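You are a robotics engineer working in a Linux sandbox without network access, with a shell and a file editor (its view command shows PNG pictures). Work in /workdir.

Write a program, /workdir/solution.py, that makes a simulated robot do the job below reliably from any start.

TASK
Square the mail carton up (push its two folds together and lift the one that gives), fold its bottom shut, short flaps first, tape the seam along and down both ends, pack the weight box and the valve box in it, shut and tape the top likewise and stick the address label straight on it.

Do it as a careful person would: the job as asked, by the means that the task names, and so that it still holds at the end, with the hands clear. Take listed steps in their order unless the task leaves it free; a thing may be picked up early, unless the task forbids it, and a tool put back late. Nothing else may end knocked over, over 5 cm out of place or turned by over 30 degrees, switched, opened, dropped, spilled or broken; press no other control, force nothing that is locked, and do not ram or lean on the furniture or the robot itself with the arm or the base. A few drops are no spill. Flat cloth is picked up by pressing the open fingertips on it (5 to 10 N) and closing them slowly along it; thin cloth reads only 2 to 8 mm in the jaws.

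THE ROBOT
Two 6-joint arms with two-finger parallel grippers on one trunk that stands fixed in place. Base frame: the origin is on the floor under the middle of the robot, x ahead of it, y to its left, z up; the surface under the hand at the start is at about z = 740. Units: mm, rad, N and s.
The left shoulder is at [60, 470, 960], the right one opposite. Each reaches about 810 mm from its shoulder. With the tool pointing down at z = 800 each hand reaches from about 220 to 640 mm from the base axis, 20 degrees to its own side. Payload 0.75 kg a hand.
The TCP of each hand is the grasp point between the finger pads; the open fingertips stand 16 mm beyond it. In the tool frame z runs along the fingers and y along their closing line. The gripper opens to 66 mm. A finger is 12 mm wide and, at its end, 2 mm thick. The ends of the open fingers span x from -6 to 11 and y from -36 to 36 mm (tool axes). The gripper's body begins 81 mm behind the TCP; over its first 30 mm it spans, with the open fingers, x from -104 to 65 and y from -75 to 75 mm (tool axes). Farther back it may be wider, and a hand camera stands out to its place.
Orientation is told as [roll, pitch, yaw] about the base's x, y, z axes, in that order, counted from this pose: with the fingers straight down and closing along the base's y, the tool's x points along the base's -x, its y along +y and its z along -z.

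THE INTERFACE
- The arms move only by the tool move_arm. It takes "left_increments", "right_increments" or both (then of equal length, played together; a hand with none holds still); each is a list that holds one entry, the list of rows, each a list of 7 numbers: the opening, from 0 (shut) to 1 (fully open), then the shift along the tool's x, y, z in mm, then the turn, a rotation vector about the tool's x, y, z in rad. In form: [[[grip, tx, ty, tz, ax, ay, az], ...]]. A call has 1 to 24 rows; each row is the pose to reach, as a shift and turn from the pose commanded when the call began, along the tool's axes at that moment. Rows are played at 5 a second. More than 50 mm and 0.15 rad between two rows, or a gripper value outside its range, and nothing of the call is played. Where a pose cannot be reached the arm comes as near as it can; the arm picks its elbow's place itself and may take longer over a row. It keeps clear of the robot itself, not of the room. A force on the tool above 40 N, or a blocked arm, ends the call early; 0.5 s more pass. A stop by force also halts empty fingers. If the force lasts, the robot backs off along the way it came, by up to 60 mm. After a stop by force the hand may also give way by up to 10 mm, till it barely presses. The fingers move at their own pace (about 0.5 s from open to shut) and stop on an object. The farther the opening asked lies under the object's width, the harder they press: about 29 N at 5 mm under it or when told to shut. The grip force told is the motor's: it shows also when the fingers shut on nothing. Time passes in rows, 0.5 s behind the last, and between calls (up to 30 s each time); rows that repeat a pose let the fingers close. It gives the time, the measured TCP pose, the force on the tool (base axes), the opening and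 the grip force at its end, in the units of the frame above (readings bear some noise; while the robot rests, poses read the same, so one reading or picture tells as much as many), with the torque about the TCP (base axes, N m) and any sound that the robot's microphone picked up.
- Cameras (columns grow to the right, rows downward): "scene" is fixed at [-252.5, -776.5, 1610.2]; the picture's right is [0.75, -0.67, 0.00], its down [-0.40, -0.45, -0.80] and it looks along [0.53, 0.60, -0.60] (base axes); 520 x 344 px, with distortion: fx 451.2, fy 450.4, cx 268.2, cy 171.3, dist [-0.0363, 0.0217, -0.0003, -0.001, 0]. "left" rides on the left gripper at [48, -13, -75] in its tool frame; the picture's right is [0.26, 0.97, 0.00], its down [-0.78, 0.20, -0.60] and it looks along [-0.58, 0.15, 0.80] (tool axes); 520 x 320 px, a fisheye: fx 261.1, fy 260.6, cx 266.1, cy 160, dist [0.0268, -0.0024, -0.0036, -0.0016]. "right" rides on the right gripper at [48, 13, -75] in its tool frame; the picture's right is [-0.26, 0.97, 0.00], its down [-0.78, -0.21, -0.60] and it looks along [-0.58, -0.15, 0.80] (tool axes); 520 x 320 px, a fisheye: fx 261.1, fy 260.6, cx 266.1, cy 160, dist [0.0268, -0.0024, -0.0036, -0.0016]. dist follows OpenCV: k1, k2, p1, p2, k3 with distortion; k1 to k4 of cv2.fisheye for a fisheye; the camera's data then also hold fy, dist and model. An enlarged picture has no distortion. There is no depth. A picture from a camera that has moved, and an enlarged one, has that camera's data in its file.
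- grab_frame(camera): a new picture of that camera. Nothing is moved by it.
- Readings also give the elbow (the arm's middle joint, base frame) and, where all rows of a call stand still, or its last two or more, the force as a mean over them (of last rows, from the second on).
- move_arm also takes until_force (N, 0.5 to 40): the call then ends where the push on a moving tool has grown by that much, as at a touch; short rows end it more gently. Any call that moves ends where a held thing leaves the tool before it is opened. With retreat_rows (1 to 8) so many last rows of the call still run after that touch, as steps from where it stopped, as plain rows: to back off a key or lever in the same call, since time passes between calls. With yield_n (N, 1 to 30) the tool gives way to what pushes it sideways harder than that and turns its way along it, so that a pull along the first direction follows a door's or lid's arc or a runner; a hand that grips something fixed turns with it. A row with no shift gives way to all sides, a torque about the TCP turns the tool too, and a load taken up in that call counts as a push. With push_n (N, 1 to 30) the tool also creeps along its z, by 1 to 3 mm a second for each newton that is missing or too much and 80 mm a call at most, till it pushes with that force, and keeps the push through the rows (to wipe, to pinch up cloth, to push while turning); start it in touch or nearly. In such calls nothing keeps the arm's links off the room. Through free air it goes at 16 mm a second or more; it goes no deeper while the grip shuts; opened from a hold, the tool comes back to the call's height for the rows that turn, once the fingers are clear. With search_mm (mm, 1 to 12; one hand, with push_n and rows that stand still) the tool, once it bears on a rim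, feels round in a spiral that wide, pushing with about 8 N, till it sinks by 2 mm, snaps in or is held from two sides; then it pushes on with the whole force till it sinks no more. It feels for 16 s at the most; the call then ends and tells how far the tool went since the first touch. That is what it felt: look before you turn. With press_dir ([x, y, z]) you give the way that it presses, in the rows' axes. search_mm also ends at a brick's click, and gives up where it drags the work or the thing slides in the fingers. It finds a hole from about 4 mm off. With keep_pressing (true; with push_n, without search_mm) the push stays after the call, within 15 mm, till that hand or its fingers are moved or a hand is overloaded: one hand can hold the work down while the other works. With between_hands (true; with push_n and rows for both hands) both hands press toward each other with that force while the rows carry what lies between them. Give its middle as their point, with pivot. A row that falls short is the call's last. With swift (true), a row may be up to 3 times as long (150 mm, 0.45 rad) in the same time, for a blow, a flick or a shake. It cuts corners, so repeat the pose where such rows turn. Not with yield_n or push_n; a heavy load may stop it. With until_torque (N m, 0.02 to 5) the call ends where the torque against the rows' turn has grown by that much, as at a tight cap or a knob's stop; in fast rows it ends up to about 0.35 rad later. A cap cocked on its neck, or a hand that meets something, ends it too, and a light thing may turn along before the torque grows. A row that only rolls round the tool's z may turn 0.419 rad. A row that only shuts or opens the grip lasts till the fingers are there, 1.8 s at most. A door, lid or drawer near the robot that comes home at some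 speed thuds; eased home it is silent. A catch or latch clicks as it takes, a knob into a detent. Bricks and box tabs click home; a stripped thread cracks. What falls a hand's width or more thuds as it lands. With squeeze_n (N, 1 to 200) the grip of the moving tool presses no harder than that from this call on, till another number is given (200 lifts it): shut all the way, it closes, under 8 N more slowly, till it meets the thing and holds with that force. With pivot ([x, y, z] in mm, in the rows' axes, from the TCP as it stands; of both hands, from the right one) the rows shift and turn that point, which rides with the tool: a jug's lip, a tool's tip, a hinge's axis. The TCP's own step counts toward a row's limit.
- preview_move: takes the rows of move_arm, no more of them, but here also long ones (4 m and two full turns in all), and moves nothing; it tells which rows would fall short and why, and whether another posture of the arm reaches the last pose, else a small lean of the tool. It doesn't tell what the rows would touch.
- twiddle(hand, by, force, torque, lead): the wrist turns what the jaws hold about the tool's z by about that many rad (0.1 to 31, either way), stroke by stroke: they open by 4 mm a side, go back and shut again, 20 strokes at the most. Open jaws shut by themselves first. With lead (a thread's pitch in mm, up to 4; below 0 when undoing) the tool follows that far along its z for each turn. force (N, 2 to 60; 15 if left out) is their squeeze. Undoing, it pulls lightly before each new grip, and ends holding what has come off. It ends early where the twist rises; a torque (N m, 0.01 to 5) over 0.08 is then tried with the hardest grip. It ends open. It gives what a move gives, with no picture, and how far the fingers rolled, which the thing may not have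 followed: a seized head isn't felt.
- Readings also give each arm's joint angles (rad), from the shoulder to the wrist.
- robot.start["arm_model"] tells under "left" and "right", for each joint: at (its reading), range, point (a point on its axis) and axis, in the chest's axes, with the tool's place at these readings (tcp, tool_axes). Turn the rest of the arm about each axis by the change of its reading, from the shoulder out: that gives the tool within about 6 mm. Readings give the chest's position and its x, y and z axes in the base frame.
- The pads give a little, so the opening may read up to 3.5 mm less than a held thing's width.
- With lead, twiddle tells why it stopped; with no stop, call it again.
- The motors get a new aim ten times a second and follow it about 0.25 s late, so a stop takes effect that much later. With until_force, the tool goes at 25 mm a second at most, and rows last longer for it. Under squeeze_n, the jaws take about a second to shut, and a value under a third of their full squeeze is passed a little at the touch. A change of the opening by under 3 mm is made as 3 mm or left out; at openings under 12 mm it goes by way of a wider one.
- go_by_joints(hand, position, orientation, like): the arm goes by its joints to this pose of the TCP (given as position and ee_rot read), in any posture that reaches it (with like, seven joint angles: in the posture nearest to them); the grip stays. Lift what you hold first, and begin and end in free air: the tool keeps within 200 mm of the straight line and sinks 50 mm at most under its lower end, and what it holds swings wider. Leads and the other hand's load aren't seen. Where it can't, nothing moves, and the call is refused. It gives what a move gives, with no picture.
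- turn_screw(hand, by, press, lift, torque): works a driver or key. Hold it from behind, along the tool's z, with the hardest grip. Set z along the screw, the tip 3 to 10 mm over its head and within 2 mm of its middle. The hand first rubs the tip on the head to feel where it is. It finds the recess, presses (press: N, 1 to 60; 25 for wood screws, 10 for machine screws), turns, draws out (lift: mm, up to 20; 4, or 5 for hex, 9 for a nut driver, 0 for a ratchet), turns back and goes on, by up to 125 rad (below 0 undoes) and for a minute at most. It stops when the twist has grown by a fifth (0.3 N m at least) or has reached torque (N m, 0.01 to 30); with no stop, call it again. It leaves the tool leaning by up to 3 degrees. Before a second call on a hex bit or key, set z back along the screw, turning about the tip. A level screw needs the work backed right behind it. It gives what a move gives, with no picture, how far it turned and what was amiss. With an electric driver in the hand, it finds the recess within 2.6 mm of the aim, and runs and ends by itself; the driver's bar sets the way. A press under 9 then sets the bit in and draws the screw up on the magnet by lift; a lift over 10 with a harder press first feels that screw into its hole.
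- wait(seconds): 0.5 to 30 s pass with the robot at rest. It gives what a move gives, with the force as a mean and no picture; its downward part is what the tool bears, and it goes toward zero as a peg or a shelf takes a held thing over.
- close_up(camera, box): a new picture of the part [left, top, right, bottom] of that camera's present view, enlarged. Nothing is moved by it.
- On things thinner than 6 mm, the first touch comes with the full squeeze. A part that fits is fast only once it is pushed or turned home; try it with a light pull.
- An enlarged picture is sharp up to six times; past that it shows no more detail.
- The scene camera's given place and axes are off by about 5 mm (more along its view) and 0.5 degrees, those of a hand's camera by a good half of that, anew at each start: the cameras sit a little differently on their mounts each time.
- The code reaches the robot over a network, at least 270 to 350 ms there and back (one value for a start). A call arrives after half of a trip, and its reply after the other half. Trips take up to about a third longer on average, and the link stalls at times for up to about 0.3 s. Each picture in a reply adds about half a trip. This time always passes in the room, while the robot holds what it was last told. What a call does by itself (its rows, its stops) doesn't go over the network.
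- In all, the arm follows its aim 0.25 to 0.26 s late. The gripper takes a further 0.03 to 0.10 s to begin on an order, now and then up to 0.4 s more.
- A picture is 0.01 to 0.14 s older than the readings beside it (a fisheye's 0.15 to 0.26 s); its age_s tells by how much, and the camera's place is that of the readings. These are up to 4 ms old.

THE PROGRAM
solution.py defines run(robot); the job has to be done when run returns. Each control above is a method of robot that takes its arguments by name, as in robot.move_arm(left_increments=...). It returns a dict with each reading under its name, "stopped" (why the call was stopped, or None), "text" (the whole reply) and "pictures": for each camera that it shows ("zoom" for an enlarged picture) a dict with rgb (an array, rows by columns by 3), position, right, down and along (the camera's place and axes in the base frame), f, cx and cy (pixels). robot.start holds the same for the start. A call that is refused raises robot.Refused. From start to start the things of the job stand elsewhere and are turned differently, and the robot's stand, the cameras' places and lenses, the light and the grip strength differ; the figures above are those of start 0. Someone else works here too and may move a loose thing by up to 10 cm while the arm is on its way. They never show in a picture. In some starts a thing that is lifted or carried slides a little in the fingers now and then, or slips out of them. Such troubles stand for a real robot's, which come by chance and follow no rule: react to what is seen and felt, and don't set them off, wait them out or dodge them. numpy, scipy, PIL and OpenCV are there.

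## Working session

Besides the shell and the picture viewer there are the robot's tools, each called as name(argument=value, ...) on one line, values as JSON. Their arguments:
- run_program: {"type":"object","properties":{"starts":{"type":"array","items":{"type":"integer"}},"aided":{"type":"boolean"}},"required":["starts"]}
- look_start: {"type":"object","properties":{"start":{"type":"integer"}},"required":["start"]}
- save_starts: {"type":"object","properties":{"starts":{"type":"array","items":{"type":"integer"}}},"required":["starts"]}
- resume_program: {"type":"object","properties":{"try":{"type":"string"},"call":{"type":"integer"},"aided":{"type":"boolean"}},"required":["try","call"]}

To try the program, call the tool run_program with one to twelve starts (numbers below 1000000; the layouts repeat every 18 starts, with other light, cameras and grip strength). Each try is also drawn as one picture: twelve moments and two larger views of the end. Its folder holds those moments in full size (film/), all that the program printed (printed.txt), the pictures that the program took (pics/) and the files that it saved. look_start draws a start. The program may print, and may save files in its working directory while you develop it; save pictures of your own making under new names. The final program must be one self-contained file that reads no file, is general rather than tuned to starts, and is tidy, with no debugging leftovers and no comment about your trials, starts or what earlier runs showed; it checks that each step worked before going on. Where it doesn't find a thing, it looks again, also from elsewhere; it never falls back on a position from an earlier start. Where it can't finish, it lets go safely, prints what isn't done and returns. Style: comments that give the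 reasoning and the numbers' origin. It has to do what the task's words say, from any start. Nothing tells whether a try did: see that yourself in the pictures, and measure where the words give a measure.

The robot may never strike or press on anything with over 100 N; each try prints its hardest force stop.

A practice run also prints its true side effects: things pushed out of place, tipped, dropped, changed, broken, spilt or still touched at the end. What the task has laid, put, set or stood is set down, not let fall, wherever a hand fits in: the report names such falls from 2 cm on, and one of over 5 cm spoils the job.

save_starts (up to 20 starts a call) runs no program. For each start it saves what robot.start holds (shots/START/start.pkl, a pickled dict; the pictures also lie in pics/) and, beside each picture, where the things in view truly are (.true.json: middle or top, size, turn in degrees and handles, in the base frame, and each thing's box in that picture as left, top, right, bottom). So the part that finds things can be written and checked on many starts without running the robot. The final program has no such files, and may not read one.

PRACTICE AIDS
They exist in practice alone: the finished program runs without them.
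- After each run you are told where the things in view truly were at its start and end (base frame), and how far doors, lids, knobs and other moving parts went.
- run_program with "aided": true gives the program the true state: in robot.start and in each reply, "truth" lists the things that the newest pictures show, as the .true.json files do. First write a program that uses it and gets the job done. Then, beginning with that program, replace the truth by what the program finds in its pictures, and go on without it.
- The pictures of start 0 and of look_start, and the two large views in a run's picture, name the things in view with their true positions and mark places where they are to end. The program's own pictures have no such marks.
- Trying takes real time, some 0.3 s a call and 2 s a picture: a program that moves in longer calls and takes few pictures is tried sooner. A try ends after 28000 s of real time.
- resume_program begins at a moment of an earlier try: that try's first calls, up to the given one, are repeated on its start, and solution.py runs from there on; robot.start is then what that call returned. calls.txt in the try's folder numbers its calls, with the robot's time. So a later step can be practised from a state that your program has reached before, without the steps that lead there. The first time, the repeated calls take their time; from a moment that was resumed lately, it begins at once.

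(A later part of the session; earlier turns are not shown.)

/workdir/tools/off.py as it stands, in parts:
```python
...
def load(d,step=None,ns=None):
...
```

```bash
cd /workdir; cat src/3_things.py src/4_job.py src/dev.py tools/mk.py tools/off.py
```

```text
# ---------------------------------------------------------------------------- the things
# All sizes are measured on the things. A pose x begins with x, y and yaw on the table.

EYE = np.eye(3)
CARD = 3.5                    # thickness of the card
WIDE, LONG = 85, 120          # half the carton between its creases, across and along the seam
DEEP = {'long': 51, 'short': 47}      # from its middle to the creases of the flaps
FLAP = 86
FACE = DEEP['long'] + CARD / 2        # from its middle to a shut face
END = LONG + CARD                     # ... and to the outside of an end wall
BOTTOM_UP, UPRIGHT = TABLE + DEEP['long'] + FLAP - 1, TABLE + FACE     # heights of its middle


def carton_blocks(shear, upper=(0, 0, 0), lower=(0, 0, 0)):
    """The carton with z along its tube and y along the seam; shear 0 is square, -pi/2 flat.

    upper and lower give how far the short flaps, the long flap at +x and that at -x are folded in.
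    """
    across = vec(np.cos(shear), np.sin(shear), 0)
    blocks = []
    for s in (1, -1):
        walls = (('long', s * WIDE * across, rz((1 - s) * np.pi / 2), LONG, 1 + (s < 0)),
                 ('short', vec(0, s * LONG, 0), rz(shear + s * np.pi / 2), WIDE - 2, 0))
        for kind, inner, R, half, k in walls:         # R's x is the wall's outward normal
            middle = inner + R[:, 0] * CARD / 2
            blocks.append((middle, R, (CARD / 2, half + 1, DEEP[kind])))
            for end, folds in ((1, upper), (-1, lower)):
                F = R @ ry(-end * folds[k])
                blocks.append((middle + end * (DEEP[kind] * UP + FLAP / 2 * F[:, 2]), F,
                               (CARD / 2, half - 1, FLAP / 2)))
    return blocks


def lying(x):
    """The carton on its front wall, bottom towards the robot; x ends with the angle it is open by.

    x and y are those of the front wall's middle.
    """
    R = rz(x[2]) @ ry(-np.pi / 2)
    p = vec(x[0], x[1], TABLE) + R @ vec(CARD + WIDE * np.sin(x[3]), -WIDE * np.cos(x[3]), 0)
    return shape(carton_blocks(x[3] - np.pi / 2), p, R)


def flat(x):
    return lying((*x[:3], 0.035))        # the folds keep it 2 degrees open


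def standing(x, height):
    """The carton on end; x goes on with its shear and the folds of its upper flaps."""
    lower = (np.pi / 2,) * 3 if height == UPRIGHT else (0, 0, 0)
    return shape(carton_blocks(x[3], x[4:7], lower), vec(x[0], x[1], height), rz(x[2]))


Box = namedtuple('Box', 'colour size')
BOXES = {'weight box': Box('blue', vec(120, 55, 36)), 'valve box': Box('warm', vec(110, 52, 40))}


def block(size, x, base=TABLE):
    return shape([(size[2] / 2 * UP, EYE, size / 2)], vec(x[0], x[1], base), rz(x[2]))


LABEL, FEEDER = vec(114, 76, 1), vec(118, 120, 75)


def label(x):
    """The label on its feeder; its x points from the free end into the feeder."""
    return block(LABEL, x, TABLE + FEEDER[2] - 0.5)


def feeder(x):
    return shape([((26, 0, 37.5), EYE, FEEDER / 2), ((0, 0, 75), EYE, vec(57, 38, 4))],
                 vec(x[0], x[1], TABLE), rz(x[2]))


# The tape gun's frame: x towards its nose, z along the roller's axis, up as it lies.
GUN_Z = TABLE + 29
ROLLER = vec(141, -50.5, 0)           # the roller's middle; its radius is 12
GUN_RED = [((-87.5, -17.6, 0), EYE, (65.5, 12, 14))] + [
    ((37, 10, 0), rz(a), (33, 6.5, 27)) for a in np.arange(8) * np.pi / 8]     # handle and round hub


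def gun_red(x):
    return shape(GUN_RED, vec(x[0], x[1], GUN_Z), rz(x[2]))


def gun_bulk(x):
    return shape([GUN_RED[0], ((37, 5, 0), EYE, (58, 58, 29)), ((120, -35, 0), EYE, (35, 30, 29))],
                 vec(x[0], x[1], GUN_Z), rz(x[2]))


# ---------------------------------------------------------------------------- the job

REST = {'left': (-0.18, -0.28, 1.9, 0, 1.52, -0.18), 'right': (-0.32, -0.25, 1.87, 0, 1.52, -0.32)}
# Postures to survey the table from. Two of each arm look along its own side. The others are spread
# so that their pictures of the flat carton fix the arm's offsets to about 1.5 mm at the fingertips.
SURVEY = {
    'left': [(-0.08, -0.03, 1.66, -0.6, 1.52, -1.55), (-0.67, 0.19, 1.37, -0.51, 1.26, -2.08),
             (-0.96, 0.65, 1.15, -0.33, 0.49, -1.96), (-1.3, 0.66, 0.83, 0.32, 1.83, -1.08),
             (-1.46, 0.78, 1.06, 0.94, 1.06, 0.06), (-1.16, -0.15, 2.29, 0.59, 0.54, -0.83),
             (-0.51, 0.43, 1.68, -0.98, 1.27, -0.19), (-0.82, 0.79, 0.95, -0.75, 1.56, 1.01),
             (-0.78, 0.22, 2.02, -1.25, 0.48, 1.38)],
    'right': [(-0.55, -0.79, 2.49, 0.64, 0.98, -2.17), (0.4, 0.35, 1.75, 0.75, 1.72, -1.4),
              (1.18, 0.47, 1.37, -0.57, 1.35, -0.66), (1.39, -0.2, 2.41, -1.25, 0.89, -1.99),
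              (0.78, 0.4, 1.54, -0.43, 1.66, 1.2), (-0.11, 0.12, 2.0, 0.2, 1.52, -0.02),
              (-0.52, -0.52, 2.38, 1.01, 1.27, 0.62), (-0.07, -0.1, 1.74, 0.59, 1.6, 1.42),
              (-0.61, 0.22, 1.33, 0.49, 1.95, 0.99)]}


class Job(Rig):
    def __init__(self, robot):
        super().__init__(robot)
        self.stand = Stand()

    def view(self, camera):
        picture = self.take(self.robot.grab_frame(camera=camera))['pictures'][camera]
        return View(picture, self.arms.get(camera, self.stand))

    def survey(self):
        self.swing(REST)
        views = [self.view('scene')]
        for name, postures in SURVEY.items():
            for q in postures:
                self.swing({name: q})
                views.append(self.view(name))
            self.swing({name: REST[name]})
        views.append(self.view('scene'))

    def steps(self):
        return [('survey', self.survey)]


def run(robot):
    job = Job(robot)
    for name, step in job.steps():
        step()


# ======================================================================= development harness
import pickle, base64, traceback, json, zlib, sys, time
np.set_printoptions(precision=1, suppress=True, linewidth=200)
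D = np.degrees
def log(*a):
    with open('log.txt', 'a') as f: print(*a, file=f)
def kpose(new):
    P=[];Q=[]
    for k,t in new.items():
        w=k.split()
        if k=='mail carton': P.append(vec(0,0,-86.75)); Q.append(t['centre'])
        elif w[:2]==['mail','carton'] and w[2]!='inside':
            p={'left':vec(0,121.75,0),'right':vec(0,-121.75,0),'front':vec(0,0,-86.75),'back':vec(0,0,86.75)}[w[2]]
            if w[3]=='wall': P.append(p); Q.append(t['centre'])
            else: P.append(p+vec((47 if p[1] else 51)*(1 if w[3]=='top' else -1),0,0)); Q.append(t['pivot'])
    if 'mail carton' not in new or len(P)<3: return None
    P,Q=np.array(P),np.array(Q); R=Rotation.align_vectors(Q-Q.mean(0),P-P.mean(0))[0].as_matrix()
    return Q.mean(0)-R@P.mean(0),R
class Spy:
    def __init__(s, robot):
        s.robot=robot; s.start=robot.start; s.Refused=robot.Refused; s.job=None; s.n=0; s.truth={}; s.new={}; s.pics=[]; s.pending=None; s.clock=robot.start.get('clock',0); s.see(robot.start); s.lastct=''; s.t0=time.process_time()
    def see(s,r):
        if 'truth' in r: s.new={t['name']:t for t in r['truth']}; s.truth.update(s.new)
    def ct(s):
        n=s.new; o=[]
        if 'mail carton' in n:
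            t=n['mail carton']; k=kpose(n); w=[x['now'] for m,x in n.items() if m.endswith('wall') and 'now' in x]
            if k and w and abs(w[0]-90)<15: o.append('K%s y%.0f t%s'%(k[0].round().astype(int),t['yaw']+90,t['tilt']))
            else: o.append(f"C{[int(x) for x in t['centre']]} y{t['yaw']+90:.0f} t{t['tilt']}")
        for k in sorted(n):
            if 'now' in n[k] and 'back wall' not in k and 'right wall' not in k: o.append(''.join(w[0] for w in k.split()[2:])[:2]+f"{n[k]['now']:.0f}")
        return ' '.join(o)
    def flush(s):
        if not s.pending: return
        name,where,r,hands=s.pending; s.pending=None; o=f"{s.n:3d} {s.clock:5.0f} {where}"
        for h in hands:
            a=s.job.arms[h]; o+=f" {h[0]}{a.p.round().astype(int)} e{(a.p-a.aim.p).round().astype(int)} F{np.round(r[h+'_wrist_force']).astype(int)} g{a.gap}"
        o+=''.join(' '+l for l in r.get('text','').split('\n') if 'heard' in l)
        if r.get('stopped'): o+=' STOPPED '+r['stopped'][:90]
        c=s.ct()
        if c!=s.lastct and c[:1] in ('K','C'): o+=' | '+c; s.lastct=c
        log(' '.join(o.split()).replace('[ ','['))
    def __getattr__(s,name):
        def call(**k):
            s.flush(); fr=[f for f in traceback.extract_stack() if f.filename==run.__code__.co_filename and JOBLINE<f.lineno<DEVLINE]
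            r=getattr(s.robot,name)(**k); s.n+=1; s.see(r); s.clock=r.get('clock',s.clock)
            if name in ('grab_frame','close_up'):
                c=k['camera']; a=s.job.arms.get(c); pic=r['pictures']['zoom' if name=='close_up' else c]
                s.pics.append(dict(n=s.n,step=s.step,cam=c,pic={**pic,'rgb':cv2.imencode('.png',np.uint8(pic['rgb']))[1].tobytes()},reply={x:y for x,y in (r if 'left_position' in r else s.last).items() if x not in('pictures','text','truth')},truth=s.new,cal={h:m.cal.copy() for h,m in {**s.job.arms,'scene':s.job.stand}.items()}))
            if 'left_position' in r: s.last=r
            s.pending=(name,(name[:4]+':'+k.get('camera','')+' ' if name!='move_arm' else '')+'/'.join(f'{f.name}:{f.lineno-JOBLINE}' for f in fr[-2:]),r,[h for h in SIDE if h+'_increments' in k])
            return r
        return call
def state(job):
    d={k:v for k,v in job.__dict__.items() if k not in ('robot','arms','left','right','stand','scene') and not callable(v)}
    return d,{h:dict(a.__dict__) for h,a in job.arms.items()},job.stand.cal
def run(robot):
    spy=Spy(robot); spy.step='init'; spy.last=robot.start; job=Job(spy); spy.job=job; skip=None; marks={}
    if RESUME:
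        skip,(d,arms,cal),spy.n=pickle.loads(zlib.decompress(base64.b64decode(RESUME))); job.__dict__.update(d); job.stand.cal=cal
        for h,a in job.arms.items(): a.__dict__.update(arms[h])
        job.take(robot.start)
    if 'HOOK' in globals(): HOOK(job,spy)
    try:
        for i,(name,step) in enumerate(job.steps()):
            if skip is not None and i<skip: continue
            spy.flush(); marks[i]=pickle.dumps((i,state(job),spy.n)); spy.step=name
            if UPTO is not None and i>=UPTO: break
            log('=====',i,name,'cpu %.0f'%(time.process_time()-spy.t0))
            job.attempt(step) if hasattr(job,'attempt') else step()
        spy.flush(); log('===== END')
    except Exception:
        spy.flush(); log('===== FAILED',''.join(traceback.format_exc().splitlines(True)[-5:]))
    pickle.dump(marks,open('marks.pkl','wb')); pickle.dump(spy.pics,open('views.pkl','wb')); json.dump(spy.truth,open('truth.json','w'))
#!/usr/bin/env python3
"""mk.py final | mk.py [upto=N] [from=TRY:STEP] [hook] : builds solution.py"""
import sys,glob,pickle,base64,zlib,os
src=[open(f).read() for f in sorted(glob.glob('/workdir/src/[1-4]_*.py'))]; main=''.join(src)
a=dict(x.split('=') if '=' in x else (x,1) for x in sys.argv[1:])
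if 'final' not in a:
    res=None
    if 'from' in a:
        t,s=a['from'].split(':'); d=glob.glob(f'/workdir/runs/{t}*')[0]; raw=pickle.load(open(d+'/marks.pkl','rb'))[int(s)]; res=base64.b64encode(zlib.compress(raw)).decode()
        print(d.split('/')[-1],'call',pickle.loads(raw)[2])
    main+=open('/workdir/src/dev.py').read()+f"JOBLINE={''.join(src[:3]).count(chr(10))}; DEVLINE={main.count(chr(10))+1}; UPTO={a.get('upto')}; RESUME={res!r}\n"
    main+=open('/workdir/src/hook.py').read() if os.path.exists('/workdir/src/hook.py') else ''
    if 'exp' in a: main+=open('/workdir/src/exp.py').read()
open('/workdir/solution.py','w').write(main)
"""offline helpers: from off import *"""
import sys,glob,pickle,json,time,numpy as np
exec(compile(''.join(open(f).read() for f in sorted(glob.glob('/workdir/src/[1-4]_*.py'))),'src','exec'))
np.set_printoptions(precision=1,suppress=True,linewidth=200); D=np.degrees
def load(d,step=None,ns=None):
    d=glob.glob(f'/workdir/runs/{d}')[0]; M={'left':Arm('left'),'right':Arm('right'),'scene':Stand()}; V=[]
    for r in pickle.load(open(d+'/views.pkl','rb')):
        if step and r['step']!=step or ns and r['n'] not in ns: continue
        p=dict(r['pic']); p['rgb']=cv2.imdecode(np.frombuffer(p['rgb'],np.uint8),1); m=M[r['cam']]
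        if r['cam']!='scene': m.read(r['reply'])
        for h in M: M[h].cal=r['cal'][h].copy()
        v=View(p,m); v.rgb=p['rgb']; v.truth=r['truth']; v.n=r['n']; v.cam=r['cam']; V.append(v)
    return V,M,json.load(open(d+'/truth.json'))
COL={'table':(0,110,110),'warm':(220,150,40),'blue':(40,60,255),'red':(255,0,0),'white':(255,255,255)}
def classes(v):
    o=np.zeros_like(v.rgb); o[:]=110; o[v.dark]=30
    for k,c in COL.items(): o[v.mask[k]]=c
    return o
def overlay(v,bodies=(),colours=()):
    o=v.rgb.copy(); eye,axes=v.place()
    for c in colours:
        uv,ok=v.pixels(eye+v.outline(c)[0]@axes.T*100)
        for p in uv[ok]: o[int(p[1]+.5),int(p[0]+.5)]=(255,0,255)
    for b in bodies:
        e=silhouette(b,eye); uv,ok=v.pixels(eye+edge_planes(b,eye,*e)[0]*100)
        for p in uv[ok]: cv2.circle(o,(int(p[0]+.5),int(p[1]+.5)),1,(0,0,255),-1)
    return o
def mont(ims,cols,sc=1,f='/workdir/pics/m.png'):
    ims=[cv2.resize(np.pad(i,((0,max(0,344-i.shape[0])),(0,max(0,520-i.shape[1])),(0,0)))[:344,:520],None,fx=sc,fy=sc,interpolation=cv2.INTER_AREA) for i in ims]
    ims+=[ims[0]*0]*(-len(ims)%cols); cv2.imwrite(f,np.vstack([np.hstack(ims[i:i+cols]) for i in range(0,len(ims),cols)])[...,::-1])
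```

```bash
cd /workdir; cat steps.py; cat exp.py
```

```text
TIP=A(0,0,16); SIDE={'left':1,'right':-1}; UP=A(0,0,1)
def cat(*L): return {h:sum((l[h] for l in L),[]) for h in L[0]}
class Stop(Exception): pass
def need(ok):
    if not ok: raise Stop()
def dry(b): return type(b.r).__name__=='Rob'
def st(b,tag):
    K,RK=kpose(b); y=RK[:,1]; log(tag,b.last['clock'],'K',K,'yaw %.1f'%D(np.arctan2(-y[0],y[1])),'X',RK[:,0].round(2).tolist(),b.ct().split(' t',1)[-1][2:])
def stand(b):
    if dry(b): return A(*b.mem['K'][:3]),Rz(b.mem['K'][3])
    b.look(); K,RK=kpose(b); y=RK[:,1]; return K,Rz(np.arctan2(-y[0],y[1]))
def sideon(s,lean): return Rx(-s*lean)@rpy2R([0,0,-s*np.pi/2])
def radial(b,h,P,lean):
    d=P-SH[h]-b.arm[h].base; return Rz(np.arctan2(d[1],d[0]))@Ry(-lean)@R0
def square(b,shift=110):
    c=b.truth['mail carton']; S=Rz(RAD(c['yaw']+90)); C=A(*c['centre'][:2],740); PT={'left':A(-6,0,16),'right':A(2,-33,16)}
    def left(Y,Z,lean=.3): R=S@sideon(1,lean); return (C+S@A(0,Y,Z)-R@PT['left'],R,.6)
    def right(Y,Z,lean=.3): R=S@Rx(lean)@R0; return (C+S@A(0,Y,Z)-R@PT['right'],R,1)
    def at(h): a=b.arm[h]; return S.T@(a.p+a.R@PT[h]-C)
    def sq(tag): log(tag,at('left'),at('right'),'d%.1f'%np.linalg.norm(at('left')-at('right')),b.Rt.F,b.ct()[:27],[t['now'] for k,t in b.new.items() if k.endswith('left wall')])
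    need(b.path(left=[left(130,150)],right=[right(-300,150)]))
    need(b.path(left=[left(130,15)],right=[right(-300,18)],step=20)); b.settle()
    need(b.path(left=[left(126,2)],right=[right(-295,13)],step=5)); b.settle('right',tol=1); sq('low')
    def notch(al,Yl,o,press): a=RAD(al); return right(Yl-237.5-(168-press)*np.cos(a)+o,max(13,6+(168-press)*np.sin(a)))
    def pose(al):
        k=np.clip((al-20)/70,0,1); yl=116-shift*k; ll=.3+.55*k; o=np.interp(al,(8,30,60,90),(14.5,10,5,2))
        return {'left':[left(yl-o,max(2,12*np.sin(ll)-.5),ll)],'right':[notch(al,yl,o,np.interp(al,(20,40,90),(0,6,10)))]}
    need(b.path(**pose(0),step=4)); sq('squeeze')
    need(b.path(**cat(*map(pose,(8,16,23,30,40,50,60,70,80,90))),step=7)); sq(90)
    Yl=116-shift
    need(b.path(right=[notch(95,Yl,2,14)],step=3)); sq('press')
    need(b.path(left=[left(Yl+40,14,.85),left(Yl+50,100,.7),left(250,250,.3)],step=20)); sq('left off')
    need(b.path(right=[notch(al,Yl,0,np.interp(al,(105,134),(12,4))) for al in (100,106,113,120,127,134)],step=10)); sq('over')
    for i in range(2): b.take(b.r.wait(seconds=18))
    need(b.path(right=[notch(al,Yl,0,2) for al in range(130,79,-10)]+[notch(75,Yl,-10,-40)],step=10)); sq('free')
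    b.mem['K']=[*(C+S@A(0,Yl-116,88.5)).tolist(),unrv(S)[2]]
def hands(K,RK,d,u=A(0,0,1),at=A(0,0,20),g=.9,F=0):
    o={}
    for h,s in SIDE.items():
        z=A(0,-s,0); x=-u; R=RK@np.column_stack([x,np.cross(z,x),z])
        o[h]=[(K+RK@(at+A(0,s*(123.5+d),0))-R@TIP,R,g,RK@z*F)]
    return o
def standup(b,P,yaw):
    K,RK=stand(b); K2=A(*P,876); R2=Rz(yaw)@Ry(np.pi/2); b.mem['K']=[*K2.tolist(),yaw]
    w=hands(K+A(0,0,120),RK,20); need(b.jgo(**{h:w[h][0][:3] for h in w}))
    need(b.path(**hands(K,RK,12),step=20)); b.settle()
    need(b.path(**cat(hands(K,RK,0),hands(K,RK,0,F=8)),step=5))
    need(b.path(**hands(K+A(0,0,30),RK,0,F=8),step=10))
    need(b.path(**cat(*[hands(K+(K2-K)*t+A(0,0,30+25*np.sin(np.pi*t)),Rz(unrv(RK)[2]*(1-t)+yaw*t)@Ry(np.pi/2*t),0,F=8) for t in np.linspace(0,1,17)[1:]]))); b.look(); st(b,'turned'); b.show()
    need(b.path(**hands(K2,R2,0,F=8),step=8))
    need(b.path(**hands(K2,R2,25),step=8)); st(b,'released')
def back(b,d,hs=HANDS): need(b.path(**{h:[(b.arm[h].aim[0]-d*b.arm[h].aim[1][:,2],None,None)] for h in hs}))
def short(b,K,S,s,phi,r,lean,g=.6,off=0,up=0,F=0):
    phi=RAD(phi); t=3.5+off; P=K+S@A(0,s*(120-r*np.sin(phi)+t*np.cos(phi)),47+r*np.cos(phi)+t*np.sin(phi)+up)
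    R=S@sideon(s,lean)
    return (P-R@TIP,R,g,S@A(0,-s*F*np.cos(phi),-F*np.sin(phi)))
def long(b,K,S,s,phi,r,Y,off=0,up=0,dx=0,lean=.8,F=0,g=1):
    phi=RAD(phi); t=3.5+off; f=S@A(-s*F*np.cos(phi),0,-F*np.sin(phi))
    u=85-r*np.sin(phi)+t*np.cos(phi); z=51+r*np.cos(phi)+t*np.sin(phi)+up
    if s>0: P=K+S@A(u+35-dx,Y,z+4*np.sin(phi)); R=S@sideon(1,lean); return (P-R@TIP,R,1,f)
    R=S@Rx(lean)@Ry(-.35)@R0; return (K+S@A(-u-4*np.cos(phi),Y,z+4*np.sin(phi))-R@TIP,R,g,f)
def shut(b,p0=0):
    K,S=stand(b); sf=lambda *a,**k:short(b,K,S,*a,**k); lf=lambda *a,**k:long(b,K,S,*a,**k)
    def both(*rows,**k): return {h:[sf(s,p,r,l+(dl if s>0 else 0),F=F,**k) for p,r,l,dl,F in rows] for h,s in SIDE.items()}
    back(b,50); w=both((0,55,.8,0,0),off=70,up=30); need(b.jgo(**{h:w[h][0][:3] for h in w})); need(b.path(**both((0,55,.8,0,0),off=20))); b.settle()
    need(b.path(**both((0,55,.8,0,2),(20,55,.8,0,3),(45,55,.7,.05,4),(70,55,.6,.05,4),(90,52,.5,.05,4),(110,50,.42,.05,4),(130,52,.33,0,4),(147,55,.25,0,4)),step=8)); st(b,'short'); b.show()
    b.take(b.r.wait(seconds=12))
    need(b.path(**both((130,52,.33,0,0),(110,50,.42,.05,0),(80,52,.5,.1,0)),step=10)); need(b.path(**both((80,52,.5,.2,0),up=120))); st(b,'free'); b.mark('shorts')
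    K,S=stand(b)
    need(b.jgo(left=lf(1,p0,62,25,15,60)[:3],right=lf(-1,p0,62,20,20,70,lean=0)[:3]))
    need(b.path(left=[lf(1,p0,62,25,15)],right=[lf(-1,p0,62,20,12,lean=0)])); b.settle()
    for ps in (range(p0,21,10),(30,45),(60,75,90)):
        k=lambda p:np.clip((p-30)/60,0,1)
        need(b.path(left=[lf(1,p,62,25+10*k(p),F=5) for p in ps],right=[lf(-1,p,62,20-60*k(p),F=5,lean=0,g=1-k(p)) for p in ps],step=7)); st(b,ps[-1]); b.show()
    b.zoom(K+A(0,0,50),200); K,S=stand(b)
    need(b.path(left=[lf(1,90,62,35,F=5),lf(1,90,62,35,dx=58,F=5),lf(1,90,62,35,dx=58,F=16)],step=8)); st(b,'straddle'); b.show()
    need(b.path(right=[lf(-1,90,62,-80,up=80,lean=0,g=0)])); st(b,'right off'); b.show(); b.zoom(K+A(0,0,50),200)
def grip(t): return frame(A(np.sin(t),0,-np.cos(t)),A(0,-1,0))
GP0=A(-42,-17.6,2); GP=A(-52.8,-17.9,-9.8); TILT=.87; RT=grip(TILT); RO=A(141,-50.5,0)
def getgun(b):
    t=b.truth['red tape gun']; Rg=Rz(RAD(t['yaw'])); G=A(*t['centre']); b.mem['gun']=[*G.tolist(),RAD(t['yaw'])]
    at=lambda z,g,t=0:(G+Rg@(GP0+A(0,0,z)),Rg@grip(t),g)
    need(b.path(right=[(A(330,-400,1060),None,.9)])); need(b.jgo(right=at(130,.9)))
    need(b.path(right=[at(30,.9)],step=20)); b.settle('right'); need(b.path(right=[at(0,.9)],step=6)); b.show('at gun',['right'])
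    need(b.path(right=[at(0,0)],hold=5,squeeze_n=200)); log('gun gap',b.Rt.gap)
    need(b.path(right=[at(25,0),at(60,0,.25),at(100,0,.5),at(160,0,.7)],step=8,astep=.06)); b.look(); log('lifted',gunerr(b),b.Rt.gap,b.last['right_wrist_torque'])
def gun(K,S,Y,Z,L,f=(0,0),X=0,w=3):
    Rg=gunR(np.pi/2+unrv(S)[2],L); return (K+S@A(X,Y,Z)+Rg@(GP-RO),Rg@RT,0,S@A(0,f[0],f[1]+w))
def gunerr(b):
    t=b.new.get('red tape gun')
    if not t: return 'gun unseen'
    a=b.Rt; Rg=a.R@RT.T; G=a.p-Rg@GP
    return 'gun c%s h%s'%(Rg.T@(A(*t['centre'])-G),Rg.T@(A(*t['handles'][0])-G))
def putgun(b):
    G=A(*b.mem['gun'][:3]); Rg=Rz(b.mem['gun'][3])
    at=lambda z,g,t=0:(G+Rg@(GP0+A(0,0,z)),Rg@grip(t),g)
    need(b.jgo(right=at(190,0,.7)))
    for w in ([at(160,0,.7),at(100,0,.5)],[at(60,0,.25)],[at(25,0)],[at(0,0)]):
        need(b.path(right=w,step=8,astep=.06)); b.look(); t=b.new.get('red tape gun',{}); log('put',t.get('centre'),t.get('yaw'),t.get('tilt'),b.Rt.p-b.Rt.aim[0],b.Rt.gap)
    need(b.path(right=[at(0,.9)],hold=3)); need(b.path(right=[at(140,.9)],step=15)); b.look(); t=b.new.get('red tape gun',{}); log('put',t.get('centre'),t.get('yaw'),t.get('tilt'))
def side(K,S,up,F=0,X=66,Y=60):
    R=S@Ry(.55)@sideon(1,.5); return (K+S@A(X,Y,55+up)-R@TIP,R,0,A(0,0,-F))
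def clamp(K,RK,d,tau=0,psi=(0,0),at=A(15,0,0),g=.9,F=0):
    o={}
    for (h,s),ps in zip(SIDE.items(),psi):
        z=A(0,-s,0); x=Ry(ps)@A(-1,0,0); R=RK@np.column_stack([x,np.cross(z,x),z])@Ry(tau)
        o[h]=[(K+RK@(at+A(0,s*(123.5+d),0))-R@A(-6*np.clip(tau*8,-1,1),0,16),R,g,RK@z*F)]
    return o
def turnover(b,P,yaw):
    K,S=stand(b); y0=unrv(S)[2]; ps=(np.pi-.5,np.pi); at=A(24,0,0)
    def pose(t,up=0,d=0,F=8):
        ph=np.pi*t; RK=Rz(y0+(yaw-y0)*t)@Ry(np.pi/2+ph); zg=740+max((137-at[0])*np.cos(ph)+88*np.sin(ph),-(52.5+at[0])*np.cos(ph)+88*np.sin(ph))+up
        return clamp(A(*(K[:2]*(1-t)+A(*P)*t+A(35*np.sin(ph),0)),zg)-RK@at,RK,d,np.interp(t,(0,.5,1),(0,0,-.27)),ps,at,F=F)
    w=pose(0,90,35,0); need(b.jgo(**{h:w[h][0][:3] for h in w})); log(D(b.L.q),D(b.Rt.q))
    need(b.path(**pose(0,0,14,0),step=20)); b.settle()
    need(b.path(**cat(pose(0,0,0,0),pose(0)),step=5))
    need(b.path(**pose(0,25),step=8)); b.look(); st(b,'lifted'); b.show()
    for ts in np.linspace(0,1,25)[1:].reshape(2,12): need(b.path(**cat(*[pose(t,25+30*np.sin(np.pi*t)**2) for t in ts]))); b.look(); st(b,ts[-1]); b.show(); log(D(b.L.q),D(b.Rt.q))
    need(b.path(**pose(1),step=6)); b.look(); st(b,'down'); b.show()
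    need(b.path(**cat(pose(1,0,0,0),pose(1,0,25,0),pose(1,70,35,0)),step=15)); need(b.jgo(left=(A(330,260,1000),R0,1),right=(A(330,-260,1000),R0,1))); b.zoom(A(*P,800),260); st(b,'released'); b.mem['K']=[*P,792,yaw]
BOXH={'weight box':36,'valve box':40}
def hull(h,g):
    w=33*g; c=-13*SIDE[h]; B=[((-25,-75,-111),(25,75,-81)),((-104,-22,-135),(-25,22,-85)),((25,c-9,-100),(62,c+9,-66)),((-32,-32,-230),(32,32,-111))]
    for z0,z1,x,t in ((16,0,7,5),(0,-15,9,10),(-15,-32,12,17),(-32,-50,15,24),(-50,-81,20,38)): B+=[((-x,w,z1),(x,w+t,z0)),((-x,-w-t,z1),(x,-w,z0))]
    return np.vstack([np.stack(np.meshgrid(*[np.linspace(a,c,int((c-a)/14)+2) for a,c in zip(lo,hi)]),-1).reshape(-1,3) for lo,hi in B])
def dist(P,ob):
    c,yaw,half=ob; d=np.abs((P-c)@Rz(yaw))-half; return (np.linalg.norm(np.maximum(d,0),axis=1)+np.minimum(d.max(1),0)).min()
def obst(b,skip):
    o=[]
    for k,t in b.truth.items():
        if k in ('weight box','valve box','label feeder','address label') and k!=skip: o.append((A(*t['centre']),RAD(t['yaw']),A(*t['size'])/2+A(0,0,8*(k[0]=='a'))))
    return o
def boxpose(P,yaw,h,up,g,G):
    return (P+Rz(yaw)@A(G[0],0,h-3+up),Rz(yaw)@Ry(-G[1])@R0,g)
def pick(b,name,fix=None):
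    b.look(); t=b.truth[name]; P=A(*t['centre'][:2],740); h=BOXH[name]; H=hull('left',1); ob=obst(b,name); best=[]
    for yaw in (RAD(t['yaw']),RAD(t['yaw'])+np.pi):
        if fix and np.cos(yaw)<0: continue
        for G in fix or [(o,p) for o in (0,-15,15,-30,30,-45,45) for p in (.15,.4,-.15,-.4)]:
            p,R,_=boxpose(P,yaw,h,0,1,G); q=ik('left',p,R)
            if q is None or margin(q[0])<.2: continue
            c=min(dist(p+A(0,0,u)+H@R.T,o) for o in ob for u in (0,20,40))
            best.append((min(c,12)-.1*abs(G[0])-6*abs(G[1]-.15)-.5*abs(q[0][5]),c,yaw,G))
    _,c,yaw,G=max(best); log(name,'clear',c,D(yaw),G); b.mem['G']=G; bp=lambda up,g:boxpose(P,yaw,h,up,g,G)
    need(b.jgo(left=bp(120,1))); need(b.path(left=[bp(28,1)],step=20)); b.settle('left')
    need(b.path(left=[bp(0,1)],step=6))
    need(b.path(left=[bp(0,0)],hold=5,squeeze_n=14)); log(name,'gap',b.L.gap,b.last['left_grasp_force']); b.show('',['left'])
    return yaw,P
def put(b,name,P,yaw,over):
    h=BOXH[name]; bp=lambda up,g:boxpose(P,yaw,h,up,g,b.mem['G']); tr=lambda:[b.new.get(name,{}).get(k) for k in ('centre','yaw','tilt')]
    need(b.path(left=[(A(*b.L.aim[0][:2],P[2]+h-3+over),None,0),bp(over,0)],step=25)); b.settle('left'); b.look(); log('over',tr())
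    need(b.path(left=[bp(min(over,15),0)],step=15)); need(b.path(left=[bp(-1,0)],step=4)); b.look(); b.show('put',['left']); log(tr())
    need(b.path(left=[bp(-1,1)],hold=2)); need(b.path(left=[bp(over,1)],step=20))
def spread(b,to=55):
    K,S=stand(b)
    def pose(phi,off=0,up=0,F=0):
        o={}; phi=RAD(phi)
        for h,s in SIDE.items():
            R=S@(Rx(-.45)@R0 if s>0 else Rz(np.pi)@R0); n=A(s*np.cos(phi),0,-np.sin(phi))
            o[h]=[(K+S@(A(s*(86.75+60*np.sin(phi)),0,51+60*np.cos(phi)+up)-n*(1.75+off))-R@A(-6,0,16),R,0 if s>0 else 1,S@n*F)]
        return o
    w=pose(0,8,90); need(b.jgo(**{h:w[h][0][:3] for h in w})); need(b.path(**pose(0,12),step=15)); b.settle()
    need(b.path(**cat(*[pose(p,F=3) for p in range(0,to+1,11)]),step=6)); b.zoom(K+A(0,0,80),260); st(b,'spread'); b.show()
    need(b.path(**cat(pose(to*.5,8),pose(to*.5,8,110)),step=15)); b.look(); st(b,'free')
def pack(b):
    z=743.5
    for n in ('weight box','valve box'):
        K,S=stand(b); pick(b,n,[(0,.15)]); p=b.L.aim[0]; need(b.path(left=[(p+A(0,0,40),None,0),(A(K[0],K[1]+230,975),None,0)],step=20))
        put(b,n,A(*(K+S@A(-7,0,0))[:2],z),unrv(S)[2],938-z); z+=BOXH[n]; b.zoom(K+A(0,0,60),240); st(b,n); need(b.path(left=[(A(K[0],K[1]+250,1000),None,1)]))
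def slide(b,P,yaw):
    K,S=stand(b); y0=unrv(S)[2]; d=A(*P)-K[:2]; head=np.arctan2(d[0],-d[1]); K2=A(*P,K[2])
    pose=lambda K,y,d=0,F=8,up=0:clamp(K+A(0,0,up),Rz(y)@Ry(-np.pi/2),d,.6,(0,0),A(5,0,0),F=F)
    w=pose(K,y0,45,0,90); need(b.jgo(**{h:w[h][0][:3] for h in w})); need(b.path(**pose(K,y0,14,0),step=20)); b.settle()
    need(b.path(**cat(pose(K,y0,0,0),pose(K,y0)),step=5))
    need(b.path(**cat(pose(K,head),pose(K2,head)),step=12,astep=.05)); b.look(); st(b,'slid'); b.show()
    need(b.path(**cat(*[pose(K2,y) for y in np.linspace(head,yaw,8)[1:]]),step=12,astep=.05)); b.look(); st(b,'turned'); b.show()
    need(b.path(**cat(pose(K2,yaw,0,0),pose(K2,yaw,20,0),pose(K2,yaw,50,0,110)),step=15)); b.mem['K']=[*K2.tolist(),yaw]
def tape(b):
    K,S=stand(b); g=lambda *a,**k:gun(K,S,*a,**k); L=-.6
    def go(tag,*w,**k):
        need(b.path(right=list(w),**k)); log(tag,b.last['text'].count('rip,')+b.last['text'].count('rip\n'),'K',S.T@(kpose(b)[0]-K),'ro',S.T@(b.Rt.p-b.Rt.R@RT.T@(GP-RO)-K),b.Rt.gap)
    need(b.jgo(right=g(-200,70,-.2)[:3])); need(b.path(right=[g(-155,5,L)])); b.settle('right')
    go('touch',g(-135.5,5,L),g(-135.5,5,L,(10,0)),step=5)
    go('up',g(-135.5,52,L,(10,0)),step=4)
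    go('corner',g(-135.5,63,L,(6,0)),g(-133,74,L,(2,0)),g(-118,72,L),g(-116,65,-.5,(0,-9)),step=5)
    go('top',g(-40,65,0,(0,-9)),step=8)
    need(b.path(left=[(b.L.aim[0]+A(0,0,25),None,None),side(K,S,25),side(K,S,0),side(K,S,0,14)],step=12))
    go('top',g(112,65,.75,(0,-9)),step=10)
    go('over',g(123,65,.85,(0,-6)),g(134,61,.92,(0,-2)),g(138,48,.95,(0,0)),step=4)
    go('press',g(135.5,48,.95,(-10,0)),step=5)
    go('down',g(135.5,-5,.95,(-10,0)),step=4)
    go('cut',g(135.5,-5,.75,(-7,0)),g(138.5,-5,.62,(-7,0)),g(155,0,.6),g(155,40,.4),g(150,110,.2),step=8)
    need(b.path(left=[side(K,S,0),side(K,S,60)],right=[g(100,130,0),g(-150,130,0)])); b.zoom(K+A(0,0,50),200)
def lab(b,tag):
    t=b.new.get('address label',{}); f=b.new.get('label feeder',{}); log(tag,t.get('centre'),t.get('yaw'),t.get('tilt'),t.get('foot_top_z'),'L',b.L.p,b.L.gap,'R',b.Rt.p,b.Rt.F,b.ct()[20:])
def run(robot):
    b=Bot(robot,CAL3)
    try:
        t=b.truth['address label']; C=A(*t['centre']); S=Rz(RAD(t['yaw']+90)); th=.3
        R=S@frame(A(np.cos(th),0,-np.sin(th)),A(0,0,-1)); E=C+S@A(-57,0,0)
        at=lambda x,z,g:(E+S@A(x,0,z)-R@TIP,R,g)
        need(b.path(left=[(A(330,150,1000),None,.4)],right=[(A(300,-500,1000),None,0)]))
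        need(b.jgo(left=at(-40,60,.4))); need(b.path(left=[at(-20,2,.4)],step=15)); b.settle('left')
        need(b.path(left=[at(19,-3,.4)],step=5))
        need(b.path(left=[at(19,-3,0)],hold=4,squeeze_n=200))
        need(b.path(left=[at(x,z,0) for x,z in ((16,5),(10,15),(0,30),(-20,60),(-60,130))],step=8))
        K,S=stand(b); X=42; Y0=-40; th=.45; Z=60
        R=S@frame(A(0,-np.cos(th),-np.sin(th)),A(0,0,-1))
        at=lambda y,z,g=0:(K+S@A(X,Y0+y,Z+z)-R@TIP,R,g)
        Rr=S@sideon(-1,.5); pr=lambda y,z,F=0:(K+S@A(X,Y0+y,52.7+z)-Rr@TIP,Rr,.5,A(0,0,-F))
        def see(tag): b.zoom(K+S@A(X,Y0+70,70),130); lab(b,tag)
        need(b.path(left=[at(70,110)])); b.settle('left'); see('above'); b.look('left')
        for y,z in ((70,62),(78,50),(88,30),(93,12)):
            need(b.path(left=[at(y,z)],step=5)); see((y,z))
        need(b.jgo(right=pr(19,80)[:3])); need(b.path(right=[pr(19,15),pr(19,0),pr(19,0,8)],step=10)); need(b.path(right=[pr(57,0,8)],left=[at(93,3)],step=6)); see('pressed')
        need(b.path(left=[at(93,8,.2)],hold=2)); see('open')
        need(b.path(left=[at(130,22,.2)],step=5)); see('out')
        need(b.path(left=[at(200,90,.2)],step=15))
        need(b.path(right=[pr(100,0,8)],step=6)); see('wiped')
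        need(b.path(right=[pr(100,0),pr(100,60),(A(330,-500,1000),Rr,.5)])); see('end')
    except Stop: log('stop')
```

```bash
cd /workdir; grep -n "CAL3" -A6 lib1.py | head -30; grep -n "def gunR" -A12 lib1.py; grep -n "def path" -A32 lib1.py; grep -n "def vert\|def sideon\|def railon\|def ypr" -A4 lib1.py; cat tools/hand.py tools/layouts.py; ls runs | tail -20; python3 -c "
import json
t=json.load(open('runs/066_start1/truth.json'))
for k,v in t.items(): print(k,{a:b for a,b in v.items() if a not in('name','box')})
"
```

```text
217:CAL3={'left': [-0.0201, 0.0024, -0.001, 0.0762, 0.003, 0.0426, 0.0, 0.0, 0.0, -1.2142, -3.8651, -1.3333, 0.0008, 0.0007, 0.0005, -3.9856, -0.7288, 0.5124], 'right': [-0.0057, -0.0, -0.0024, 0.0216, 0.0284, 0.0017, 0.0, 0.0, 0.0, 5.6124, -1.0861, 1.0973, -0.0025, -0.0036, -0.0005, -4.1459, 1.1326, 1.7627]}
218-def kpose(b):
219-    """carton frame from the truth (X to top, Y left, Z back wall)"""
220-    P=[];Q=[]
221-    for k,t in b.new.items():
222-        w=k.split()
223-        if k=='mail carton': P.append(A(0,0,-86.75)); Q.append(t['centre'])
214:def gunR(trav,lean):
215-    t=A(np.cos(trav),np.sin(trav),0); up=A(0,0,1)
216-    x=-(up*np.cos(lean)+t*np.sin(lean)); z=np.cross(up,t); y=np.cross(z,x); return np.column_stack([x,y,z])
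217-CAL3={'left': [-0.0201, 0.0024, -0.001, 0.0762, 0.003, 0.0426, 0.0, 0.0, 0.0, -1.2142, -3.8651, -1.3333, 0.0008, 0.0007, 0.0005, -3.9856, -0.7288, 0.5124], 'right': [-0.0057, -0.0, -0.0024, 0.0216, 0.0284, 0.0017, 0.0, 0.0, 0.0, 5.6124, -1.0861, 1.0973, -0.0025, -0.0036, -0.0005, -4.1459, 1.1326, 1.7627]}
218-def kpose(b):
219-    """carton frame from the truth (X to top, Y left, Z back wall)"""
220-    P=[];Q=[]
221-    for k,t in b.new.items():
222-        w=k.split()
223-        if k=='mail carton': P.append(A(0,0,-86.75)); Q.append(t['centre'])
224-        elif w[:2]==['mail','carton'] and w[2]!='inside':
225-            p={'left':A(0,121.75,0),'right':A(0,-121.75,0),'front':A(0,0,-86.75),'back':A(0,0,86.75)}[w[2]]
226-            if w[3]=='wall': P.append(p); Q.append(t['centre'])
152:    def path(s,left=None,right=None,step=30,astep=0.12,hold=0,**kw):
153-        W={h:w for h,w in (('left',left),('right',right)) if w is not None}
154-        cur={h:(*s.arm[h].aim,s.arm[h].grip,s.arm[h].f) for h in W}; J={h:[] for h in W}; q={h:s.arm[h].q for h in W}
155-        for k in range(len(next(iter(W.values())))):
156-            n=1; nxt={}
157-            for h in W:
158-                nxt[h]=tuple(c if w is None else w for c,w in zip(cur[h],(*W[h][k],np.zeros(3))))
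159-                n=max(n,int(np.ceil(np.linalg.norm(nxt[h][0]-cur[h][0])/step)),int(np.ceil(np.linalg.norm(unrv(cur[h][1].T@nxt[h][1]))/astep)),int(np.ceil(np.linalg.norm(nxt[h][3]-cur[h][3])/4)))
160-            for h in W:
161-                p0,Ra,g0,f0=cur[h]; p,R,g,f=nxt[h]; w=unrv(Ra.T@R)
162-                for i in range(1,n+1):
163-                    pp,RR=p0+(p-p0)*i/n,Ra@rv(w*i/n); q2=s.arm[h].ik(pp,RR,q[h])
164-                    if margin(q2)<0.02 or np.abs(q2-q[h]).max()>1.0:
165-                        log('UNREACHABLE',h,pp,D(R2rpy(RR)),None if q2 is None else D(q2),D(q[h])); raise RuntimeError('unreachable')
166-                    q[h]=q2; J[h].append((q2,g,f0+(f-f0)*i/n))
167-            cur=nxt
168-        for h in W: J[h]+=[J[h][-1]]*hold
169-        return s.send(J,**kw)
170-    def go(s,h,p=None,R=None,g=None,f=A(0,0,0),**kw): return s.path(**{h:[(p,R,g,f)]},**kw)
171-    def jgo(s,left=None,right=None,branch=None,**kw):
172-        W={h:w for h,w in (('left',left),('right',right)) if w is not None}; Q={}
173-        for h,(p,R,g) in W.items():
174-            a=s.arm[h]; sols=ik(h,p-a.base,R)
175-            if sols is None: log('UNREACHABLE j',h,p); raise RuntimeError('unreachable')
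176-            Q[h]=(min(sols,key=lambda q:abs(q[3])+.3*abs(q[5])+9*(margin(q-a.off)<.1)) if branch is None else sols[branch])-a.off
177-            if margin(Q[h])<0.02: log('UNREACHABLE j',h,D(Q[h])); raise RuntimeError('unreachable')
178-        n=int(max(np.abs((Q[h]-s.arm[h].q)/A(.07,.07,.07,.12,.12,.14)).max() for h in W))+1
179-        return s.send({h:[(s.arm[h].q+(Q[h]-s.arm[h].q)*k/n,s.arm[h].grip if W[h][2] is None else W[h][2],np.zeros(3)) for k in range(1,n+1)] for h in W},**kw)
180-    def settle(s,*hs,tol=1.5,n=4):
181-        hs=hs or HANDS
182-        for it in range(n):
183-            J={}
184-            for h in hs:
import numpy as np, itertools
def boxes(h,g):
    w=33*g; s=-13 if h=='left' else 13; B=[]
    for sg in (1,-1):
        for z0,z1,x,t in ((16,-15,7,10),(-15,-50,14,24),(-50,-81,20,38)):
            B.append(('finger',[-x,min(sg*w,sg*(w+t)),z1],[x,max(sg*w,sg*(w+t)),z0]))
    B+=[('rail',[-25,-75,-111],[25,75,-81]),('housing',[-104,-22,-135],[-25,22,-85]),('cam',[25,s-9,-100],[62,s+9,-66]),('body',[-32,-32,-230],[32,32,-111])]
    return [(n,np.array(a,float),np.array(b,float)) for n,a,b in B]
def pts(a,b,d=10):
    ax=[np.linspace(a[i],b[i],max(2,int((b[i]-a[i])/d)+1)) for i in range(3)]
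    P=np.array(list(itertools.product(*ax))); m=((P==a)|(P==b)).sum(1)>=1; return P[m]
def sd(P,a,b):
    d=np.maximum(a-P,P-b); return np.linalg.norm(np.maximum(d,0),axis=1)+np.minimum(d.max(1),0)
_c={}
def cloud(h,g):
    k=(h,round(g,1))
    if k not in _c: _c[k]=[(n,pts(a,b)) for n,a,b in boxes(h,k[1])]
    return _c[k]
def gap(l,r):
    """l,r=(p,R,g) -> (distance, names)"""
    best=(1e9,)
    for n,P in cloud('left',l[2]):
        Q=(l[0]+P@l[1].T-r[0])@r[1]
        for m,a,b in boxes('right',r[2]): best=min(best,(round(sd(Q,a,b).min()),n,m))
    return best
import json,numpy as np,cv2,glob
def things(s):
    tr={}
    for c in ('left','right','scene'): tr.update({t['name']:t for t in json.load(open(f'/workdir/shots/{s}/pics/000_{c}.true.json'))['things']})
    return tr
def rect(c,sz,yaw,off=(0,0)):
    a=np.radians(yaw); R=np.array([[np.cos(a),-np.sin(a)],[np.sin(a),np.cos(a)]]); return np.array([np.array(c[:2])+R@(np.array([i*sz[0]/2,j*sz[1]/2])+off) for i,j in((1,1),(1,-1),(-1,-1),(-1,1))])
if __name__=='__main__':
    ims=[]
    for s in range(18):
        im=np.full((270,440,3),255,np.uint8); f=lambda P:np.int32([(180-p[1]/3,300-p[0]/3) for p in P]); tr=things(s)
        for x in range(200,900,100): cv2.line(im,(0,300-x//3),(440,300-x//3),(225,225,225))
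        for y in range(-700,600,100): cv2.line(im,(180-y//3,0),(180-y//3,270),(225,225,225) if y else (150,150,150))
        for k,col in (('mail carton',(60,120,180)),('weight box',(255,0,0)),('valve box',(0,200,230)),('label feeder',(60,60,60)),('address label',(200,0,200)),('red tape gun',(0,0,255)),('leaflet',(0,160,0))):
            if k in tr:
                t=tr[k]; cv2.polylines(im,[f(rect(t['centre'],(410,274),t['yaw'],(85,0)) if k=='mail carton' else rect(t['centre'],t['size'],t['yaw']))],True,col,2)
        for k,t in tr.items():
            if 'carton' not in k and k not in('weight box','valve box','label feeder','address label','red tape gun','leaflet'): print(s,k,t.get('centre'),t.get('size'))
        cv2.polylines(im,[f(rect((370,-140),(177,247),0))],True,(0,0,0),1); cv2.putText(im,str(s),(5,20),0,.7,(0,0,0),2); cv2.rectangle(im,(0,0),(439,269),(0,0,0)); ims.append(im)
    cv2.imwrite('/workdir/pics/m.png',np.vstack([np.hstack(ims[i:i+3]) for i in range(0,18,3)]))
055_start3
056_start3
057_start3
058_start3
059_start3
060_start3
061_start3
062_start3
063_start3
064_start3
065_start3
066_start0
066_start1
066_start2
066_start3
066_start4
066_start5
066_start6
066_start7
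066_start8
mail carton {'centre': [390.0, -115.0, 742.0], 'size': [240.0, 101.0, 4.0], 'yaw': -90.0, 'tilt': 0, 'foot_top_z': [740.0, 743.0]}
weight box {'centre': [392.0, 224.0, 758.0], 'size': [120.0, 55.0, 36.0], 'yaw': 154.0, 'tilt': 0, 'foot_top_z': [740.0, 776.0]}
mail carton inside {'top': [345.0, -115.0, 828.0], 'size': [228.0, 158.0], 'yaw': -90.0}
valve box {'centre': [342.0, 80.0, 760.0], 'size': [110.0, 52.0, 40.0], 'yaw': 106.0, 'tilt': 0, 'foot_top_z': [740.0, 780.0]}
address label {'centre': [515.0, 130.0, 815.0], 'size': [76.0, 114.0, 0.0], 'yaw': -90.0, 'tilt': 0, 'foot_top_z': [814.0, 816.0]}
mail carton left bottom flap {'centre': [300.0, -80.0, 749.0], 'handles': [[265.0, -107.0, 750.0]], 'moves': 'turns', 'axis': [0.0, -1.0, 0.03], 'pivot': [343.0, -80.0, 749.0], 'now': 0.0, 'shut_open': [90.0, 0.0]}
mail carton left wall {'centre': [390.0, -80.0, 749.0], 'moves': 'turns', 'axis': [-1.0, 0.0, 0.0], 'pivot': [390.0, -165.0, 750.0], 'now': 2.0, 'shut_open': [90.0, 0.0]}
mail carton front bottom flap {'centre': [296.0, -115.0, 742.0], 'handles': [[261.0, -76.0, 742.0]], 'moves': 'turns', 'axis': [0.0, 1.0, 0.0], 'pivot': [339.0, -115.0, 742.0], 'now': 0.0, 'shut_open': [90.0, 0.0]}
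mail carton left top flap {'centre': [480.0, -80.0, 749.0], 'handles': [[515.0, -80.0, 749.0]], 'moves': 'turns', 'axis': [0.0, 1.0, -0.03], 'pivot': [437.0, -80.0, 749.0], 'now': 0.0, 'shut_open': [90.0, 0.0]}
mail carton front top flap {'centre': [484.0, -115.0, 742.0], 'handles': [[519.0, -115.0, 742.0]], 'moves': 'turns', 'axis': [0.0, -1.0, 0.0], 'pivot': [441.0, -115.0, 742.0], 'now': 0.0, 'shut_open': [90.0, 0.0]}
mail carton back bottom flap {'centre': [296.0, -285.0, 752.0], 'handles': [[261.0, -324.0, 752.0]], 'moves': 'turns', 'axis': [0.0, -1.0, 0.0], 'pivot': [339.0, -285.0, 752.0], 'now': 0.0, 'shut_open': [90.0, 0.0]}
mail carton back wall {'centre': [390.0, -285.0, 752.0], 'moves': 'turns', 'axis': [-1.0, 0.0, 0.0], 'pivot': [390.0, -405.0, 750.0], 'now': 178.0, 'shut_open': [90.0, 0.0]}
mail carton back top flap {'centre': [484.0, -285.0, 752.0], 'handles': [[519.0, -285.0, 752.0]], 'moves': 'turns', 'axis': [0.0, 1.0, 0.0], 'pivot': [441.0, -285.0, 752.0], 'now': 0.0, 'shut_open': [90.0, 0.0]}
label feeder {'centre': [541.0, 130.0, 777.0], 'size': [120.0, 118.0, 75.0], 'yaw': -90.0, 'tilt': 0, 'foot_top_z': [740.0, 815.0]}
red tape gun {'centre': [364.0, -556.0, 769.0], 'size': [307.0, 125.0, 58.0], 'yaw': 10.0, 'tilt': 0, 'foot_top_z': [740.0, 798.0], 'handles': [[275.0, -589.0, 769.0]]}
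leaflet {'centre': [779.0, -200.0, 873.0], 'size': [420.0, 193.0, 265.0], 'yaw': -90.0, 'tilt': 0, 'foot_top_z': [740.0, 1005.0]}
mail carton right bottom flap {'centre': [300.0, -320.0, 745.0], 'handles': [[265.0, -293.0, 744.0]], 'moves': 'turns', 'axis': [0.0, 1.0, -0.03], 'pivot': [343.0, -320.0, 745.0], 'now': -0.0, 'shut_open': [90.0, 0.0]}
mail carton right wall {'centre': [390.0, -320.0, 745.0], 'moves': 'turns', 'axis': [-1.0, 0.0, 0.0], 'pivot': [390.0, -235.0, 743.0], 'now': 2.0, 'shut_open': [90.0, 0.0]}
mail carton right top flap {'centre': [480.0, -320.0, 745.0], 'handles': [[515.0, -320.0, 745.0]], 'moves': 'turns', 'axis': [0.0, -1.0, 0.03], 'pivot': [437.0, -320.0, 745.0], 'now': -0.0, 'shut_open': [90.0, 0.0]}
```

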